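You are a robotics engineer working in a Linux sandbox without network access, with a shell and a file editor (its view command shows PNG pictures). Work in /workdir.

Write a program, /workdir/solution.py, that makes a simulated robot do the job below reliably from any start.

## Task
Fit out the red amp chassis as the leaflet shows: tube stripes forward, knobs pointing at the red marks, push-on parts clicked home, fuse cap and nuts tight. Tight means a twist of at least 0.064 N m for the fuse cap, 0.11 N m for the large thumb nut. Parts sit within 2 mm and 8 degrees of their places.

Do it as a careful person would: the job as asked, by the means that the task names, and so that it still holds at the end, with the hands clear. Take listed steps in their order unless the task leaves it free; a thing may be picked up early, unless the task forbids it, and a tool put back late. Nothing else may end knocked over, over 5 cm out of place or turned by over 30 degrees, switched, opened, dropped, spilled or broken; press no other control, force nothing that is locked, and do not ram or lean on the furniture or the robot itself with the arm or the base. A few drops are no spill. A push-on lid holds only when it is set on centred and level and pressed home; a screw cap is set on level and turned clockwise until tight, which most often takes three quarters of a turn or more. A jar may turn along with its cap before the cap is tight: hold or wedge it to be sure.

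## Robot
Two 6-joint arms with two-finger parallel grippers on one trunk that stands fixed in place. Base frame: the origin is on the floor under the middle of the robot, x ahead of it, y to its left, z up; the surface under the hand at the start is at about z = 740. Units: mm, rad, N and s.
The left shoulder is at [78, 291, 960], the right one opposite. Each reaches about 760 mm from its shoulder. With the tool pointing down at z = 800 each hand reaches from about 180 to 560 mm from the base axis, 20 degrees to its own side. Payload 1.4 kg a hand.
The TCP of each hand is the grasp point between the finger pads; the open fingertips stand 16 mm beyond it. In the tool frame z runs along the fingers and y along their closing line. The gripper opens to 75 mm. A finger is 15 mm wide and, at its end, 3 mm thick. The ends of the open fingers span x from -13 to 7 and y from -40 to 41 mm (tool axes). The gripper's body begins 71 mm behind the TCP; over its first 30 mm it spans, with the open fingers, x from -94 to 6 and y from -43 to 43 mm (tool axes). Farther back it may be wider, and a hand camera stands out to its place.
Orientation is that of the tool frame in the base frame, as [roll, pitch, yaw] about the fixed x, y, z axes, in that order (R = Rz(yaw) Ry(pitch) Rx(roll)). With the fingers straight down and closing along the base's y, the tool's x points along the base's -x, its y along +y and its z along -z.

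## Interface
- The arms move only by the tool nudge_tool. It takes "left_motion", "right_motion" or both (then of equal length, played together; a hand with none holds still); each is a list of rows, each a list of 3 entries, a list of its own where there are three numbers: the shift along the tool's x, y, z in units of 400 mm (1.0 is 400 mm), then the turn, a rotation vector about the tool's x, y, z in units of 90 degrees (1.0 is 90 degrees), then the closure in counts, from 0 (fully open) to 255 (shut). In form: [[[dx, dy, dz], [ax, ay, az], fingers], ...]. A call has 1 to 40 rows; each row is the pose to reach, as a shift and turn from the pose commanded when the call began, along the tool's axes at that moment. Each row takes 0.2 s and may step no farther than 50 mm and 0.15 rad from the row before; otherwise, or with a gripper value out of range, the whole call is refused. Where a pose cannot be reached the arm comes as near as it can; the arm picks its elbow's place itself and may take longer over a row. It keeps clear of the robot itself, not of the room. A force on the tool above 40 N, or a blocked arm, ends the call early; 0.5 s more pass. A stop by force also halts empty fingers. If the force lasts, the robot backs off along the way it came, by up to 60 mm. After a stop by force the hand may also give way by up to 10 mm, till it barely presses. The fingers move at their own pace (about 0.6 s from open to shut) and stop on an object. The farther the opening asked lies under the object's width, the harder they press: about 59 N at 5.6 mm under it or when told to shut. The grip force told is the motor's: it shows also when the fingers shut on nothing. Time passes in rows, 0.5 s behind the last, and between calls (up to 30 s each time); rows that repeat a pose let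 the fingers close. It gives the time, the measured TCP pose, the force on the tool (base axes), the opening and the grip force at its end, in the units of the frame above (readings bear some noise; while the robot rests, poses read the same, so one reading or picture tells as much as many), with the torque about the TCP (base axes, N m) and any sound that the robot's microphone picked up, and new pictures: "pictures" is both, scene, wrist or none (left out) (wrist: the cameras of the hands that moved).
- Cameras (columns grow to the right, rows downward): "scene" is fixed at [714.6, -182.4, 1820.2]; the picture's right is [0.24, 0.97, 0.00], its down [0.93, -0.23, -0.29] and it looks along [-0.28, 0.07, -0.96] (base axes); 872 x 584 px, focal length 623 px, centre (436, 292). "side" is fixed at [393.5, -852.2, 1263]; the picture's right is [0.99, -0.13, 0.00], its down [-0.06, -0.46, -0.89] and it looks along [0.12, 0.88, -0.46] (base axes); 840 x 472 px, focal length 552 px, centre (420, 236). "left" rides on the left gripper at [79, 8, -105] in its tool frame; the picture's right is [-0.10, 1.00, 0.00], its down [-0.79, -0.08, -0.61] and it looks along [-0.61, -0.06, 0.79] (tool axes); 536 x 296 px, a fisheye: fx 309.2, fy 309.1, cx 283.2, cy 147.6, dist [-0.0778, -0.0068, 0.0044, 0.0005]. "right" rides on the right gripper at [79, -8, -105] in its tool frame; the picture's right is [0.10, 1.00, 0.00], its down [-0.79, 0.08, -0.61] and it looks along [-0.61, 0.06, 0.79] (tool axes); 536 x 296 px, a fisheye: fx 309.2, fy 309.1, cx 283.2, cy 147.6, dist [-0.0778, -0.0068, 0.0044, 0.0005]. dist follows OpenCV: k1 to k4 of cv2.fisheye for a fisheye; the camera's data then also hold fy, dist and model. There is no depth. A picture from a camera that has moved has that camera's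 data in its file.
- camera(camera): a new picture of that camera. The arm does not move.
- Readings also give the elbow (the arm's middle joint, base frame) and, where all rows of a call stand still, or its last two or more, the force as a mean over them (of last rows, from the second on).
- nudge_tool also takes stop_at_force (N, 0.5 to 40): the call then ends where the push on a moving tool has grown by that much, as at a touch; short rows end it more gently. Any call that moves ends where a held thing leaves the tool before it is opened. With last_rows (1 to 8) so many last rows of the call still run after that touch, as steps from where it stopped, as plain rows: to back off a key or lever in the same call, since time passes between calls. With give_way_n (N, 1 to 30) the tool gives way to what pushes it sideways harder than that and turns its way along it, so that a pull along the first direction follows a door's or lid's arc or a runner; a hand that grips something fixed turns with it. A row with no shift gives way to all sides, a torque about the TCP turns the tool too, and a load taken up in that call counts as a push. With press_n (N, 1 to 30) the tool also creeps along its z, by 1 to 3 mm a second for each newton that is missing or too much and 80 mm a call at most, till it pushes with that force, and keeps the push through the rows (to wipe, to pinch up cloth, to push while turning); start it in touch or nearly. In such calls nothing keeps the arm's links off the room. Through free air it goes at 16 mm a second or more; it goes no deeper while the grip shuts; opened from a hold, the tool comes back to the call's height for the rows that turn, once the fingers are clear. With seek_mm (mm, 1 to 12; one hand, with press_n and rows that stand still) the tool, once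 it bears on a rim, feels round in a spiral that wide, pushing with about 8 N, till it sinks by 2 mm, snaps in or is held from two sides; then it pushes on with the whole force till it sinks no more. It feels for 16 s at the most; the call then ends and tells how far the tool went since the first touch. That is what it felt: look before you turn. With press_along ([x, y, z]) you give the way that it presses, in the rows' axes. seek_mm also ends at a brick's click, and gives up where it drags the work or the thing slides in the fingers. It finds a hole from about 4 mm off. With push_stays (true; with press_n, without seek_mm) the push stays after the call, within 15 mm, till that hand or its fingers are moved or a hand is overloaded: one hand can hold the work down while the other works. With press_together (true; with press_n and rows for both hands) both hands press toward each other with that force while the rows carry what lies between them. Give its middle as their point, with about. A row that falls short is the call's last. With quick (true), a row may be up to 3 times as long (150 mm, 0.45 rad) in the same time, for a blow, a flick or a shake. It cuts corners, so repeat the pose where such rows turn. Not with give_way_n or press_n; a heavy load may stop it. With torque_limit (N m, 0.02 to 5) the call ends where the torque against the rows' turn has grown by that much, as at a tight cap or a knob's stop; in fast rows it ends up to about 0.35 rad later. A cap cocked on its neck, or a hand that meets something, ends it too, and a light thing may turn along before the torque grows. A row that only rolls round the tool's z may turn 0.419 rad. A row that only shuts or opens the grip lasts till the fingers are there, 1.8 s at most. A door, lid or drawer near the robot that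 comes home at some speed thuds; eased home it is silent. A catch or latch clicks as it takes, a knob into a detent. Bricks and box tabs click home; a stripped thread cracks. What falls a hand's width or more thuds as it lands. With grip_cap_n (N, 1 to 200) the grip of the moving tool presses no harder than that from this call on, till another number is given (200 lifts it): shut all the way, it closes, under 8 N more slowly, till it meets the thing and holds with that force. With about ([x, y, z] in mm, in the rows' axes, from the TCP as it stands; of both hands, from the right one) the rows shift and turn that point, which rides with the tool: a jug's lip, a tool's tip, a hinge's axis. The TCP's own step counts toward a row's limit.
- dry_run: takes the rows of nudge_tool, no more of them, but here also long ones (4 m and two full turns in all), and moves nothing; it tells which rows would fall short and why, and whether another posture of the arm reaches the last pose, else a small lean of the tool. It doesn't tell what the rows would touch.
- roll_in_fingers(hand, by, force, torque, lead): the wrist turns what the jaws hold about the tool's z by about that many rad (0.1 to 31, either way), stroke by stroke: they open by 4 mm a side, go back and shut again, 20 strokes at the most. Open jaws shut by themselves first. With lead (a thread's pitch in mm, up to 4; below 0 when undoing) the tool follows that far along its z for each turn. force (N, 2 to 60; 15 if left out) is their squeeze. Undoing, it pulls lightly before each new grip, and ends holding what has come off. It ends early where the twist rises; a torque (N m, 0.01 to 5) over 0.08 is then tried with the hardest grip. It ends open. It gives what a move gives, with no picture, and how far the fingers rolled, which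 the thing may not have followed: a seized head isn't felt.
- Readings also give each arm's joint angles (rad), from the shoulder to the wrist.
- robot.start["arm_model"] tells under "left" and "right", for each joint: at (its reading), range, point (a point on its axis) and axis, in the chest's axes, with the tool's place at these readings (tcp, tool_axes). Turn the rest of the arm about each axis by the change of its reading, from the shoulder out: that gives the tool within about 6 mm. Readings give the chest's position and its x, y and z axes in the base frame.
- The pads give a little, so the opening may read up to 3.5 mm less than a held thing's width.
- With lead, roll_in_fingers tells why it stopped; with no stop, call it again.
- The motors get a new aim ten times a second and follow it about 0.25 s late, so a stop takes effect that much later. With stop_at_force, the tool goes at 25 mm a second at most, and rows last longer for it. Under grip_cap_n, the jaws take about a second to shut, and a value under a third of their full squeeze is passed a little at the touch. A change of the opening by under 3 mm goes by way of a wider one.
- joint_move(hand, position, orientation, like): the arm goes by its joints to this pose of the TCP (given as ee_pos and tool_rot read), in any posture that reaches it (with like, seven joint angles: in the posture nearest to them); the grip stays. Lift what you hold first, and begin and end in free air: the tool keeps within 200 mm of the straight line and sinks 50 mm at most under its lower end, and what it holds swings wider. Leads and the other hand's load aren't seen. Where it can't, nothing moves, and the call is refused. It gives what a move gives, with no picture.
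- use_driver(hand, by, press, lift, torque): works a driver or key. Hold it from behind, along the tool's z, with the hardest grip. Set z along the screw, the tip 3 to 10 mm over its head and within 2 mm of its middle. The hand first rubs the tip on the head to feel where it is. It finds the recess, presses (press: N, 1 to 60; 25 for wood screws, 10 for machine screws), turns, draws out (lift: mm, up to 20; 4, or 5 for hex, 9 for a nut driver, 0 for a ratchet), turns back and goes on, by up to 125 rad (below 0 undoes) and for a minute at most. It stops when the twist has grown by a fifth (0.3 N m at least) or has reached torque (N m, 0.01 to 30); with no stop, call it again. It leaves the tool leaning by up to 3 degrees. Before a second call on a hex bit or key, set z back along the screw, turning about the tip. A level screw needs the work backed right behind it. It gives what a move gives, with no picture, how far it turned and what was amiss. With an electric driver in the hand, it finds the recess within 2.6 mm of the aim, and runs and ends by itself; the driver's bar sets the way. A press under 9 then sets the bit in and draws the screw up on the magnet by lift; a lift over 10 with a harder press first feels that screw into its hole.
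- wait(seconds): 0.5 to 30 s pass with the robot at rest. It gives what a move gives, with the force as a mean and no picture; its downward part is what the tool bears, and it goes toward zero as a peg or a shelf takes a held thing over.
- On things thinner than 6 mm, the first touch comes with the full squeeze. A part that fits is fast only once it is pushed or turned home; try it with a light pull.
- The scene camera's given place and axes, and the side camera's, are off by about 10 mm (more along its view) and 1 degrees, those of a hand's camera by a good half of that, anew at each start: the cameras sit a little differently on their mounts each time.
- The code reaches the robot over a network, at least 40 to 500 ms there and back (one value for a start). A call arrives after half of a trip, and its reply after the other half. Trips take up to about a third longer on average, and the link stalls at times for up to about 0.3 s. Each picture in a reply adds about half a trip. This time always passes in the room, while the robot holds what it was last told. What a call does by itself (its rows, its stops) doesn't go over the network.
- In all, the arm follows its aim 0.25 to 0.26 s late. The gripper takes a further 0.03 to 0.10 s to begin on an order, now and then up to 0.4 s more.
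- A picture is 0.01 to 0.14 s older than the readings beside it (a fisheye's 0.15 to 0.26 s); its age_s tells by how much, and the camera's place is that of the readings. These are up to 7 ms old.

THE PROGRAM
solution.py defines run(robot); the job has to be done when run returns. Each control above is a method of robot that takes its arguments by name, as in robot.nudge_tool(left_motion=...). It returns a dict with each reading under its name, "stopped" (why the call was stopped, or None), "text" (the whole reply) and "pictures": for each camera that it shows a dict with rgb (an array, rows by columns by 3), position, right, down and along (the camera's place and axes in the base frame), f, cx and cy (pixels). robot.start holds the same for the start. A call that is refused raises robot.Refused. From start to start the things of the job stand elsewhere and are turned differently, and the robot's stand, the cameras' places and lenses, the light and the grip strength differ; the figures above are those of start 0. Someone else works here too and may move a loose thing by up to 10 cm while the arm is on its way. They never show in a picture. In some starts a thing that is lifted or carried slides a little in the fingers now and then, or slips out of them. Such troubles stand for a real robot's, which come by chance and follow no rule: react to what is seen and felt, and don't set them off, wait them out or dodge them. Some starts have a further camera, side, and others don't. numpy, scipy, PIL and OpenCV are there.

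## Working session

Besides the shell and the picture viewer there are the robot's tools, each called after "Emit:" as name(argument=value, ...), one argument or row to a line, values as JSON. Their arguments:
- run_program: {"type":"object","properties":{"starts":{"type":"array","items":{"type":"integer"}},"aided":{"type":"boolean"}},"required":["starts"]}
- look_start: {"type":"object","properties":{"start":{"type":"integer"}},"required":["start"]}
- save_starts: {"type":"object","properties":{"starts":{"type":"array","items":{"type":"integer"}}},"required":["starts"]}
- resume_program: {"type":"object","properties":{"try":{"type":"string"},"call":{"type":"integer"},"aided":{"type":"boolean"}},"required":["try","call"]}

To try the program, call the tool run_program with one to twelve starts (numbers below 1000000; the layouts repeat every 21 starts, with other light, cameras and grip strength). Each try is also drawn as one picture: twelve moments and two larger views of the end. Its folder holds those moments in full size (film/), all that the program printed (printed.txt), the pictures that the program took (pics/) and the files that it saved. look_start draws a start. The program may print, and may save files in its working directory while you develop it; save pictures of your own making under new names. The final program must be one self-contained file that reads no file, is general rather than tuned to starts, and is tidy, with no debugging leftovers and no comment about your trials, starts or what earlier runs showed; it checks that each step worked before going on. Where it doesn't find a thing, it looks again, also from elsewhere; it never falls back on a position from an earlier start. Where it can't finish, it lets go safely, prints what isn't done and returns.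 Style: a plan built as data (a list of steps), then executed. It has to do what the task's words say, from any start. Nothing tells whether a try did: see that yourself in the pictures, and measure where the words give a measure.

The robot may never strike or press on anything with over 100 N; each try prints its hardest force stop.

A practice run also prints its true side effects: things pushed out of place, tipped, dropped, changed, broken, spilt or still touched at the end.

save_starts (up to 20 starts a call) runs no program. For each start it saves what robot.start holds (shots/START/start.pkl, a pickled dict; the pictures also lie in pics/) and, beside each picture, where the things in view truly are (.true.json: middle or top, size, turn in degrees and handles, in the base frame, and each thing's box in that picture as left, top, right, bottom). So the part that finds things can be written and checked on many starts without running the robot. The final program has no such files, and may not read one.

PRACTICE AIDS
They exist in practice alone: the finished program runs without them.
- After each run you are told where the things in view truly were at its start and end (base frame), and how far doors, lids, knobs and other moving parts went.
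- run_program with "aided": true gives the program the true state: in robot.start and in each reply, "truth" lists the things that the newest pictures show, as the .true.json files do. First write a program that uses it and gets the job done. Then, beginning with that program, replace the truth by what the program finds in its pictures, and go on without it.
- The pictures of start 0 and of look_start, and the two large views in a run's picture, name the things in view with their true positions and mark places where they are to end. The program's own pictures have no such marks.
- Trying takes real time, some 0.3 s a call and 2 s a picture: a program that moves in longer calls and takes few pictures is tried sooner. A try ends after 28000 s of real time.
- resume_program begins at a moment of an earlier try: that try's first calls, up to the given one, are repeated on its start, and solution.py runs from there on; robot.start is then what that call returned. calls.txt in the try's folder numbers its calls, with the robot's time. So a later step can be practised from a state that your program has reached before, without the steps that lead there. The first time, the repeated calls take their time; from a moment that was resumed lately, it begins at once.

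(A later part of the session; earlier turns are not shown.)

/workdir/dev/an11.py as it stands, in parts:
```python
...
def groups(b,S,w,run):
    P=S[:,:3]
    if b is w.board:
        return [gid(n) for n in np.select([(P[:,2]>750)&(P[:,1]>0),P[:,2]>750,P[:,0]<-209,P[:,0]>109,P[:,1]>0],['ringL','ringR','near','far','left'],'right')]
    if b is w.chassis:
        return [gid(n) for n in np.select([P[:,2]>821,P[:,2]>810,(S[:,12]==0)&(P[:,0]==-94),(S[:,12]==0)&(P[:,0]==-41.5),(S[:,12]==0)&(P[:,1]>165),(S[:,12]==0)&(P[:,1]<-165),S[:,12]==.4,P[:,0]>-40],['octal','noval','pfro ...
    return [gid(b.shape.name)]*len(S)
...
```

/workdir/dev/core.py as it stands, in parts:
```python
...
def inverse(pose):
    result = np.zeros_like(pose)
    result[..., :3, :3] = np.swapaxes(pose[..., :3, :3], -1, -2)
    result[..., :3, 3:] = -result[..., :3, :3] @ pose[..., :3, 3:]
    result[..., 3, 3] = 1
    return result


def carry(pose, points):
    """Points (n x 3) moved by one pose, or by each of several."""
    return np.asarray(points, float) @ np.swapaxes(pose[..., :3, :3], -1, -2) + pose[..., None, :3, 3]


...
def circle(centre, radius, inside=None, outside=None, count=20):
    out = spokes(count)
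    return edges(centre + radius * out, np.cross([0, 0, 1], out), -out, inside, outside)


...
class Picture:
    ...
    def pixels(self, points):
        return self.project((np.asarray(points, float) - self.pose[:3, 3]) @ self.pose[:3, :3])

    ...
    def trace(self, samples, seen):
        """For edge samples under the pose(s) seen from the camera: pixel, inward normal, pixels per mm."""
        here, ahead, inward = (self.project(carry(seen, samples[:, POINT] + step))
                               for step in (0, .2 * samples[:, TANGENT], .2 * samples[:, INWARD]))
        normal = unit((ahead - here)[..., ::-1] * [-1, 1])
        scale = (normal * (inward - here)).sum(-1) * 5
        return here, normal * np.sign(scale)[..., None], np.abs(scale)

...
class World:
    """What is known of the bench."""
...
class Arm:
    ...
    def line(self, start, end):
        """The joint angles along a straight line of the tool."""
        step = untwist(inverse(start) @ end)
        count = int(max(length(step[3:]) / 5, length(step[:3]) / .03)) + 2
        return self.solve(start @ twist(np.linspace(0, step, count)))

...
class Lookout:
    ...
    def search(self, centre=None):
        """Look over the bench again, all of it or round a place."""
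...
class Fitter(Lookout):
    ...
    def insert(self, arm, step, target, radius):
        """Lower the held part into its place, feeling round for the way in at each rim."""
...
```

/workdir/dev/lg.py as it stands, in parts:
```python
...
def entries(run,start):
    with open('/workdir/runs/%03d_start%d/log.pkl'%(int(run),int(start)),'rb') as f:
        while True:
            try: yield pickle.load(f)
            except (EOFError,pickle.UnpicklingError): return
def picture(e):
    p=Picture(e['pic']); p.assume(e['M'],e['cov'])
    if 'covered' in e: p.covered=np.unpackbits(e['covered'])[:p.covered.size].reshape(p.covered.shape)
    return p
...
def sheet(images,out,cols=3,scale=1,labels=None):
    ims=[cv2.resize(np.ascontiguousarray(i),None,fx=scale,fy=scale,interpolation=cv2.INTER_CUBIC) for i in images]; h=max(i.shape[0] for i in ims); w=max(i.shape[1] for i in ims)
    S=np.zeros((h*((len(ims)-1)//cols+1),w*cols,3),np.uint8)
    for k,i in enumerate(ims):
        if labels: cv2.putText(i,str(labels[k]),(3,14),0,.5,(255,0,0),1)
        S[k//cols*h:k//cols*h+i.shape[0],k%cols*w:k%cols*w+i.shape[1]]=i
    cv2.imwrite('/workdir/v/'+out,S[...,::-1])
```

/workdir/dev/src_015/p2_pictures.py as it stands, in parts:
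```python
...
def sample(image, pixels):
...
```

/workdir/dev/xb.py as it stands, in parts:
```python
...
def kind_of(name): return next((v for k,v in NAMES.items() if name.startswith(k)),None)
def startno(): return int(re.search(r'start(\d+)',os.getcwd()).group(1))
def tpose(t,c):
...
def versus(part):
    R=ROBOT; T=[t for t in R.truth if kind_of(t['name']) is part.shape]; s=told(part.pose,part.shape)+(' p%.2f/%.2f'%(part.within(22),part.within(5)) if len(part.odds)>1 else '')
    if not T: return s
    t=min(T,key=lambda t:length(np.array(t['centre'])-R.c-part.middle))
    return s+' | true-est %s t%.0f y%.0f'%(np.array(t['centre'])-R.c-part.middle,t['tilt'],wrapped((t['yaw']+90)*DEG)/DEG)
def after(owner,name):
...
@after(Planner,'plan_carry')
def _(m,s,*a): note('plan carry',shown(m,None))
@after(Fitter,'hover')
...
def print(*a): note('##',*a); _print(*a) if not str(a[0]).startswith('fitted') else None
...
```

```bash
cd /workdir && cat > tools/ins.py <<'E'
"""ins.py RUN [starts]: one line for each insertion: error at hover, heights, presses"""
import sys,re,glob
for f in sorted(glob.glob('/workdir/runs/%03d_start*/trace.txt'%int(sys.argv[1]))):
    s=re.search(r'start(\d+)',f).group(1); line=''
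    if len(sys.argv)>2 and s not in sys.argv[2:]: continue
    for l in open(f):
        l=re.sub(r'\s+',' ',l).replace('[ ','[').replace(' ]',']')
        if 'plan carry' in l or '====' in l:
            if ' h' in line: print(line[:170])
            m=re.search(r'carry (.).*pitch (\d+)',l); line='%s %s%s'%(s,*m.groups()) if m else ''
        elif ' held ' in l and 'true-est' in l: m=re.search(r'held (\w+)[^\[]*\[.*?y(-?\d+).*true-est (\[.*?\]) t(\d+) y(-?\d+)',l); line+=' %s %s t%s dy%d'%(m[1][:5],m[3],m[4],(int(m[5])-int(m[2])+180)%360-180)
        elif 'height insert' in l: line+=' h%.1f'%float(re.search(r'insert (\S+)',l)[1])
        elif ' press ' in l and 'origin [' in l: line+=' p'+re.search(r'press (\d+)',l)[1]
        elif 'heard' in l: line+=' '+re.search(r"heard: (\w+)",l)[1].upper()
        elif '##' in l and 'fitted' not in l: line+=' #'+l.split(':')[-1][:22]
    if ' h' in line: print(line[:170])
E
python3 tools/ins.py 16
```

```text
126 r30 guard [-1.7 -0. -0.7] t1 dy0 h11.0 h0.9
126 l40 thumb [-209.3 -266.5 -206.9] t0 dy31 h4.7
127 r0 guard [-0.8 2.6 -0.8] t0 dy1 h2.3
127 r0 thumb [-1.6 0.9 -0.4] t0 dy-108 h5.5 h5.8
130 r0 fuse [-1.2 1.8 0.7] t1 dy-25 h10.3
130 r30 fuse [-0.2 -1.5 0.8] t0 dy-3 h1.8
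131 r0 fuse [0.5 -0.6 -0.2] t1 dy-20 h9.3
131 l0 jewel [1.6 -0.3 0.4] t0 dy-61 h5.8 h5.7 h1.6 SNAP p4
131 r30 fuse [0.5 -1.4 -0.7] t0 dy92 h2.5 h3.2
134 r20 recti [0.1 -0.2 2.1] t1 dy0 h7.3 SNAP p4
134 r40 power [0.3 -3. 3.2] t1 dy-2 h10.1 p4 SNAP p8
134 r30 power [-0.1 -0.1 1.8] t1 dy0 h8.9 p4 SNAP p8
135 l40 pream [0.4 3.8 -0.2] t0 dy-1 h1.3 SNAP p4
135 l10 pream [0.7 2.8 0.8] t1 dy-3 h5.6 h5.5 h3.9 SNAP p4
135 l30 shiel [-1.9 2.1 1.4] t0 dy-160 h45.7 h7.0 p4 p8 p14 POP p20 SNAP p25 POP
135 l50 shiel [-0.3 0.6 1.5] t0 dy-83 h48.8 h8.2 h8.2 h7.9 # it does not find its 
135 l50 shiel [0.7 0.8 2.] t0 dy-84 POP h48.7 h8.4 h8.6 h3.1 SNAP p4
137 l0 knob [-7.1 0.4 0.] t0 dy2 h1.3 SNAP p4
137 l10 knob [-2.8 1.4 1.2] t6 dy0 h9.2 h9.0 h2.5 p4 p8 p14 p20 p25 # it does not click hom
137 l10 knob [-2.2 1.2 0.6] t5 dy0 h8.9 p4 p8 p14 SNAP p20
 # no way to take the kn # no way to take the kn # the held thing left t
137 r0 # the held thing left t # it is no longer where # it is no longer where # 375 1160s ## ENDED Ov
140 r40 recti [-3.1 0.6 1.2] t1 dy1 h10.3 p4 SNAP p8
140 r50 power [-0.6 0.7 2.2] t1 dy1 h11.2 SNAP p4
140 r40 power [-2.6 -0.2 1.3] t0 dy-3 h11.1 p4 SNAP p8 POP
```

```bash
cd /workdir && for s in 140 135; do grep -B2 -A1 "heard: pop" runs/016_start$s/moves.txt | sed -E 's/ +/ /g; s/, /,/g; s/rows//' | cut -c1-175; done; grep -c "heard: pop" runs/015_start*/moves.txt | tr '\n' ' '; grep -E " pic " runs/016_start137/trace.txt | awk '{print $4,$8,$9,$11,$12,$13,$14}' | sed -n '1,14p;24,36p' | tr '\n' '|' | sed -E 's/ +/ /g'
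```

```text
295 640 r click/release/relax 1 pos[551.7,46.0,865.8] F[2.3,2.8,-0.3] T[-0.11,-0.04,-0.06] open26.5 grip42 
296 641 r release/let_go/open_to 1 pos[551.6,45.9,865.7] F[1.6,1.7,0.1] T[0.03,0.01,-0.01] open35.8 grip0 
297 643 r let_go/slide/follow 5 pos[525.2,36.3,905.4] F[3.1,2.5,1.4] T[0.02,-0.03,0.03] open35.8 grip0 ['heard: pop'] 
299 646 r go_to_best/go/follow 6 pos[493.1,41.9,903.5] F[-7.4,-8.9,-2.3] T[0.02,-0.03,0.05] open35.8 grip0 
192 471 l click/push_home/press 2 pos[546.2,87.1,869.4] F[-3.3,2.5,8.2] T[-0.5,-0.57,-0.16] open27.0 grip42 
193 472 l click/push_home/press 2 pos[544.7,87.7,866.0] F[-5.6,3.3,11.8] T[-0.86,-0.82,-0.2] open26.8 grip42 
194 473 l click/push_home/press 2 pos[542.4,89.8,860.0] F[-3.1,2.2,17.5] T[-0.83,-0.74,-0.16] open26.7 grip41 ['heard: pop'] 
195 474 l click/push_home/press 2 pos[540.3,91.0,855.6] F[-5.0,4.7,22.5] T[-1.06,-1.12,-0.24] open26.7 grip41 ['heard: snap'] 
196 476 l fit/click/push_home 4 pos[545.9,88.5,864.0] F[-11.5,6.4,-2.7] T[-1.19,-0.9,-0.24] open26.7 grip41 
197 476 l click/release/relax 1 pos[546.6,88.8,865.1] F[4.9,-1.5,1.5] T[-0.04,0.08,-0.04] open26.7 grip41 ['heard: pop'] 
198 478 l release/let_go/open_to 1 pos[546.2,89.4,864.3] F[1.6,0.5,0.5] T[0.01,0.01,0.01] open41.9 grip0 
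--
240 575 l fit/insert/settle 9 pos[546.7,132.3,906.1] F[0.7,-0.3,-0.7] T[0.0,-0.01,-0.01] open27.2 grip41 
241 576 l insert/slide/follow 3 pos[549.0,131.0,903.8] F[0.4,-0.2,0.0] T[-0.02,0.05,0.01] open27.2 grip42 
242 583 l fit/insert 32 pos[548.2,130.4,901.0] F[2.3,-1.8,-0.3] T[0.03,0.04,0.06] open27.2 grip41 ['heard: pop'] 
243 584 l insert/slide/follow 3 pos[547.7,130.2,897.0] F[-0.6,-1.0,0.5] T[-0.01,0.03,0.01] open27.2 grip42 
runs/015_start105/moves.txt:2 runs/015_start106/moves.txt:0 runs/015_start107/moves.txt:0 runs/015_start108/moves.txt:1 runs/015_start111/moves.txt:0 runs/015_start112/moves.txt:0 runs/015_start123/moves.txt:0 runs/015_start124/moves.txt:0 0 |2 4.1deg 9.0mm [5.5 0.2] -0.9 |3 0.5deg 2.1mm [5.5 0.1] -0.9 |4 0.4deg 0.4mm [ 5.2 -0.1] -0.9|5 0.4deg 2.0mm [ 5.4 -0.1] -0.9|6 0.8deg 6.7mm [ 5.1 -0.2] -0.9|7 0.7deg 2.5mm [ 5.1 -0.2] -0.9|8 0.0deg 0.0mm [ 5.1 -0.2] -0.9|10 0.4deg 2.7mm [ 5.1 -0.4] -0.8|11 0.7deg 5.7mm [ 5.1 -0.4] -0.8|13 0.6deg 2.4mm [ 4.8 -0.3] -0.8|14 0.8deg 2.1mm [ 4.6 -0.2] -0.7|15 0.8deg 1.2mm [ 4.6 -0.2] -0.7|16 0.4deg 1.1mm [ 4.6 -0.1] -0.7|29 0.4deg 3.1mm [4. 0.1] -0.6 |30 0.5deg 1.5mm [4. 0.1] -0.6 |31 0.3deg 0.7mm [4. 0.1] -0.6 |32 0.4deg 1.7mm [3.9 0.2] -0.6 |33 0.4deg 2.3mm [3.9 0.2] -0.6 |34 1.1deg 3.7mm [3.5 0.1] -0.5 |35 0.3deg 2.2mm [3.5 0.1] -0.5 |37 0.5deg 3.6mm [ 3.5 -0.1] -0.5|39 0.2deg 3.6mm [ 3.6 -0.2] -0.5|40 0.6deg 1.4mm [ 3.6 -0.2] -0.5|41 0.2deg 1.3mm [ 3.6 -0.2] -0.5|42 0.1deg 0.7mm [ 3.6 -0.2] -0.5|43 0.2deg 0.7mm [ 3.6 -0.2] -0.5|
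```

```bash
cd /workdir
cat > dev/ov.py <<'E'
"""ov.py RUN START scale i...: board/chassis edges over logged pictures"""
from lg import *
run,start,scale=sys.argv[1:4]; want=list(map(int,sys.argv[4:])); ims=[]; w=World()
for e in entries(run,start):
    if e['i'] in want:
        p=picture(e); k=float(scale); im=cv2.resize(p.rgb,None,fx=k,fy=k,interpolation=cv2.INTER_CUBIC); w.chassis.pose=e['chassis']
        for b in w.board,w.chassis:
            P=carry(b.pose,b.shape.samples[:,:3]); P=P[carry(inverse(p.pose),P)[:,2]>20]
            for x in (p.pixels(P)+.5)*k-.5:
                if np.abs(x).max()<5000: cv2.circle(im,(int(x[0]*16),int(x[1]*16)),18,(0,255,0),-1,cv2.LINE_AA,4)
        ims.append(im if p.fisheye else im[int(100*k):int(500*k),int(280*k):int(680*k)])
    if e['i']>=max(want): break
sheet(ims,'p.png',2)
E
cd dev; python3 ov.py 16 137 1.5 0 2; for s in 126 127 130 131 134 135 136 137 138 139 140 141; do grep " pic " ../runs/016_start$s/trace.txt | grep chassis | sed -n '1p;$p' | sed -E 's/.*chassis//' | tr '\n' ' '; echo -n "|"; done
```

```text
 [ 0.9 -0.2] -0.1  [ 0.5 -0. ] -0.0 | [ 0.3 -0.3] 0.0  [-1.1 -0. ] -0.5 | [ 0.2 -0.5] 0.0  [ 0.2 -0.4] 0.0 | [-0.2 -0.1] 0.1  [ 0.2 -0.1] -0.0 | [0.1 0. ] 0.1  [-0.   0.5] -0.0 | [-0. -0.] 0.0  [ 0.1 -0. ] 0.0 | [-0.1  0.2] 0.0  [0.4 0.1] -0.0 | [5.5 0.2] -0.9  [1.8 0.2] -0.1 | [0.1 0.2] 0.0  [ 0.4 -0. ] 0.0 | [ 0.4 -0.6] -0.0  [ 0.6 -0.4] -0.0 | [ 0.4 -0.4] -0.0  [0.4 0.3] -0.0 | [ 0.7 -1.1] -0.0  [ 0.7 -0.5] -0.0 |
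```

View /workdir/v/p.png

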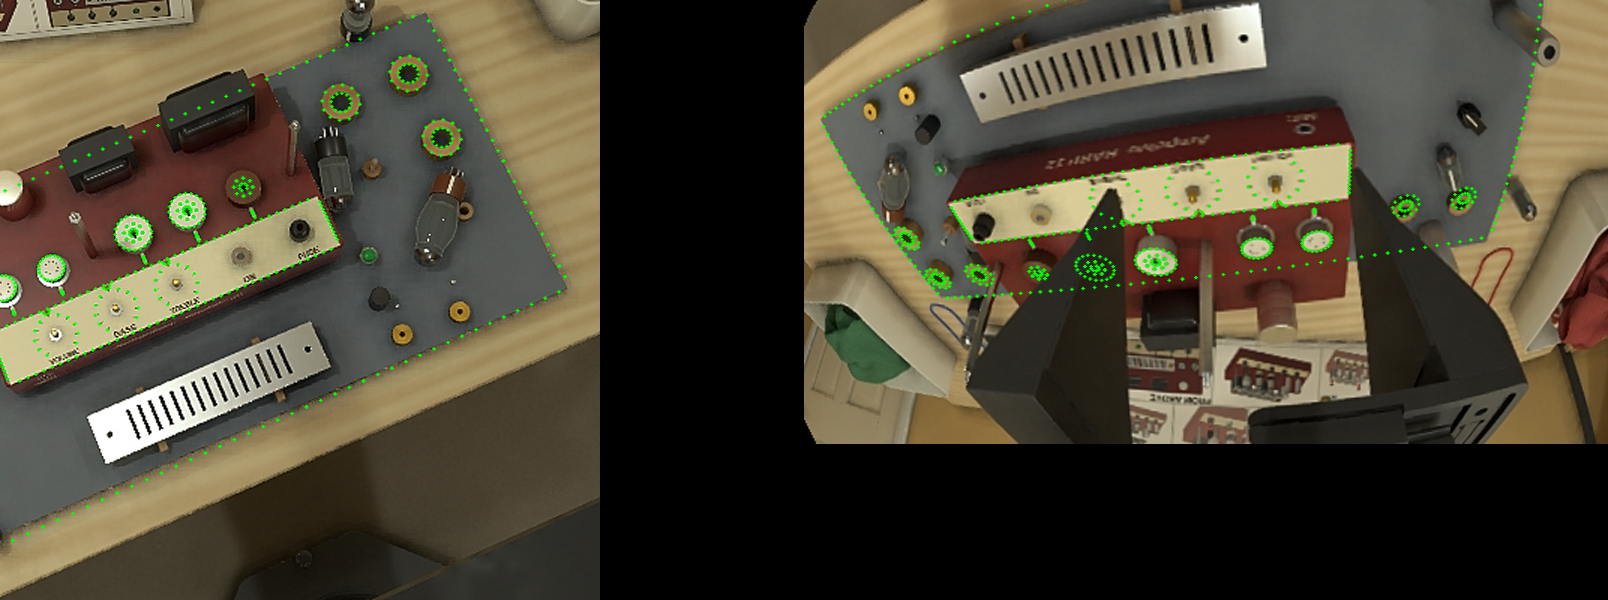

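```bash
cd /workdir && sed -n 1,22p src/p2_pictures.py && sed -n 105,140p src/p2_pictures.py && python3 - <<'E'
import sys; sys.path.insert(0,'dev')
from lg import *
e=next(entries(16,137)); p=picture(e)
px=p.pixels(np.array([(x,100,749) for x in range(-195,-226,-3)])); print(np.round(sample(p.sharp,px),2).tolist())
E
```

```text
# ---------------------------------------------------------------- pictures and edge fitting

COLOURS = dict(red=(110, 35, 28), cream=(190, 175, 115), white=(205, 190, 150), board=(85, 88, 88),
               ring=(175, 115, 58), wood=(185, 150, 90), black=(25, 22, 18), mark=(190, 40, 25),
               ink=(90, 80, 55), shade=(60, 35, 22), bark=(110, 70, 32), hole=(45, 28, 15),
               finger=(45, 42, 32), behind=(150, 130, 90), paper=(205, 185, 145))
POINT, TANGENT, INWARD, CONTRAST, WIDTH = slice(0, 3), slice(3, 6), slice(6, 9), slice(9, 12), 12


def tone(rgb):
    return np.log(np.asarray(rgb, np.float32) + 12)


def edges(points, tangent, inward, inside=None, outside=None, width=0):
    """Samples of a step between two colours (any two, if none is named) or, with a width, of a line."""
    points = np.atleast_2d(points)
    samples = np.zeros((len(points), 13))
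    samples[:, POINT], samples[:, TANGENT], samples[:, INWARD], samples[:, WIDTH] = points, tangent, inward, width
    if inside:
        samples[:, CONTRAST] = tone(COLOURS[inside]) - tone(COLOURS[outside])
    return samples

    def trace(self, samples, seen):
        """For edge samples under the pose(s) seen from the camera: pixel, inward normal, pixels per mm."""
        here, ahead, inward = (self.project(carry(seen, samples[:, POINT] + step))
                               for step in (0, .2 * samples[:, TANGENT], .2 * samples[:, INWARD]))
        normal = unit((ahead - here)[..., ::-1] * [-1, 1])
        scale = (normal * (inward - here)).sum(-1) * 5
        return here, normal * np.sign(scale)[..., None], np.abs(scale)

    def match(self, samples, seen, reach):
        """The likeliest edge within reach pixels across each sample: its pixel, normal and weight."""
        here, normal, scale = self.trace(samples, seen)
        steps = np.arange(-reach - 4, reach + 4.01, .5)
        profile = sample(self.sharp, here[:, None] + steps[:, None] * normal[:, None])
        size = length(samples[:, CONTRAST])[:, None]
        value = (profile * samples[:, None, CONTRAST]).sum(-1) / np.maximum(size, .01) ** 2
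        narrow = value[:, 8:-8] - (value[:, 4:-12] + value[:, 12:-4]) / 2
        broad = (value[:, 7:-9] + value[:, 8:-8] + value[:, 9:-7]) / 3 - (value[:, :-16] + value[:, 16:]) / 2
        span = (samples[:, WIDTH] * scale)[:, None]
        response = np.select([size == 0, span == 0, span < 2.2],
                             [length(profile[:, 10:-6] - profile[:, 6:-10]), value[:, 10:-6] - value[:, 6:-10], narrow],
                             broad)
        steps, before, middle, after = steps[9:-9], response[:, :-2], response[:, 1:-1], response[:, 2:]
        merit = np.where((middle >= before) & (middle > after),
                         np.minimum(middle, .5) * (1 - .5 * (steps / reach) ** 2), -1)
        best = np.arange(len(samples)), merit.argmax(1)
        before, middle, after = before[best], middle[best], after[best]
        offset = steps[best[1]] + np.clip(.25 * (before - after) / np.minimum(before - 2 * middle + after, -1e-6), -.5, .5)
        return here + offset[:, None] * normal, normal, np.where(merit[best] > .06, np.minimum(middle / .3, 1), 0)

    def agreement(self, samples, seen):
        """How well step edges fit under each of many poses, forgiving a few pixels."""
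        here, normal, _ = self.trace(samples, seen)
        contrast = samples[:, CONTRAST] / (length(samples[:, CONTRAST])[:, None] ** 2 + 1e-9)
        soft = cv2.GaussianBlur(self.sharp, (0, 0), 1.9)
        step = sample(soft, here + 3 * normal) - sample(soft, here - 3 * normal)
        return (np.clip((step * contrast).sum(-1), 0, .7) * self.shows(here)).sum(-1)
[[4.489999771118164, 4.550000190734863, 4.519999980926514], [4.489999771118164, 4.570000171661377, 4.539999961853027], [4.510000228881836, 4.550000190734863, 4.46999979019165], [4.760000228881836, 4.679999828338623, 4.449999809265137], [4.929999828338623, 4.820000171661377, 4.539999961853027], [5.019999980926514, 4.900000095367432, 4.590000152587891], [5.099999904632568, 4.980000019073486, 4.670000076293945], [5.139999866485596, 5.03000020980835, 4.71999979019165], [5.190000057220459, 5.079999923706055, 4.78000020980835], [5.210000038146973, 5.119999885559082, 4.809999942779541], [5.239999771118164, 5.150000095367432, 4.849999904632568]]
```

```bash
cd /workdir && wc -l src/*.py && ls dev tools
```

```text
   182 src/p1_geometry.py
   233 src/p2_pictures.py
   274 src/p3_shapes.py
   205 src/p4_world.py
   226 src/p5_arm.py
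   285 src/p6_planning.py
   319 src/p7_finding.py
   285 src/p8_looking.py
   319 src/p9_fitting.py
  2328 total
dev:
__pycache__
an1.py
an10.py
an11.py
an12.py
an13.py
an14.py
an15.py
an2.py
an20.py
an21.py
an22.py
an3.py
an8.py
an8b.py
ba1.py
ba2.py
ba3.py
cache
core.py
dd.py
de.py
dv.py
e0.py
g0.py
k0.py
lg.py
m0.py
mock.py
o1.py
o10.py
o11.py
o12.py
o13.py
o2.py
o3.py
o4.py
o5.py
o6.py
o7.py
o8.py
o9.py
ov.py
rp.py
s1.py
src_015
t1.py
t10.py
t11.py
t12.py
t2.py
t3.py
t4.py
t5.py
t6.py
t7.py
t8.py
t9.py
x0.py
x10.py
x11.py
x12.py
x13.py
x9.py
xa.py
xb.py

tools:
__pycache__
build.py
crop.py
ed.py
ins.py
last.sh
lay.py
mont.py
pics.py
sheet.py
strokes.py
tr.sh
truth.py
```

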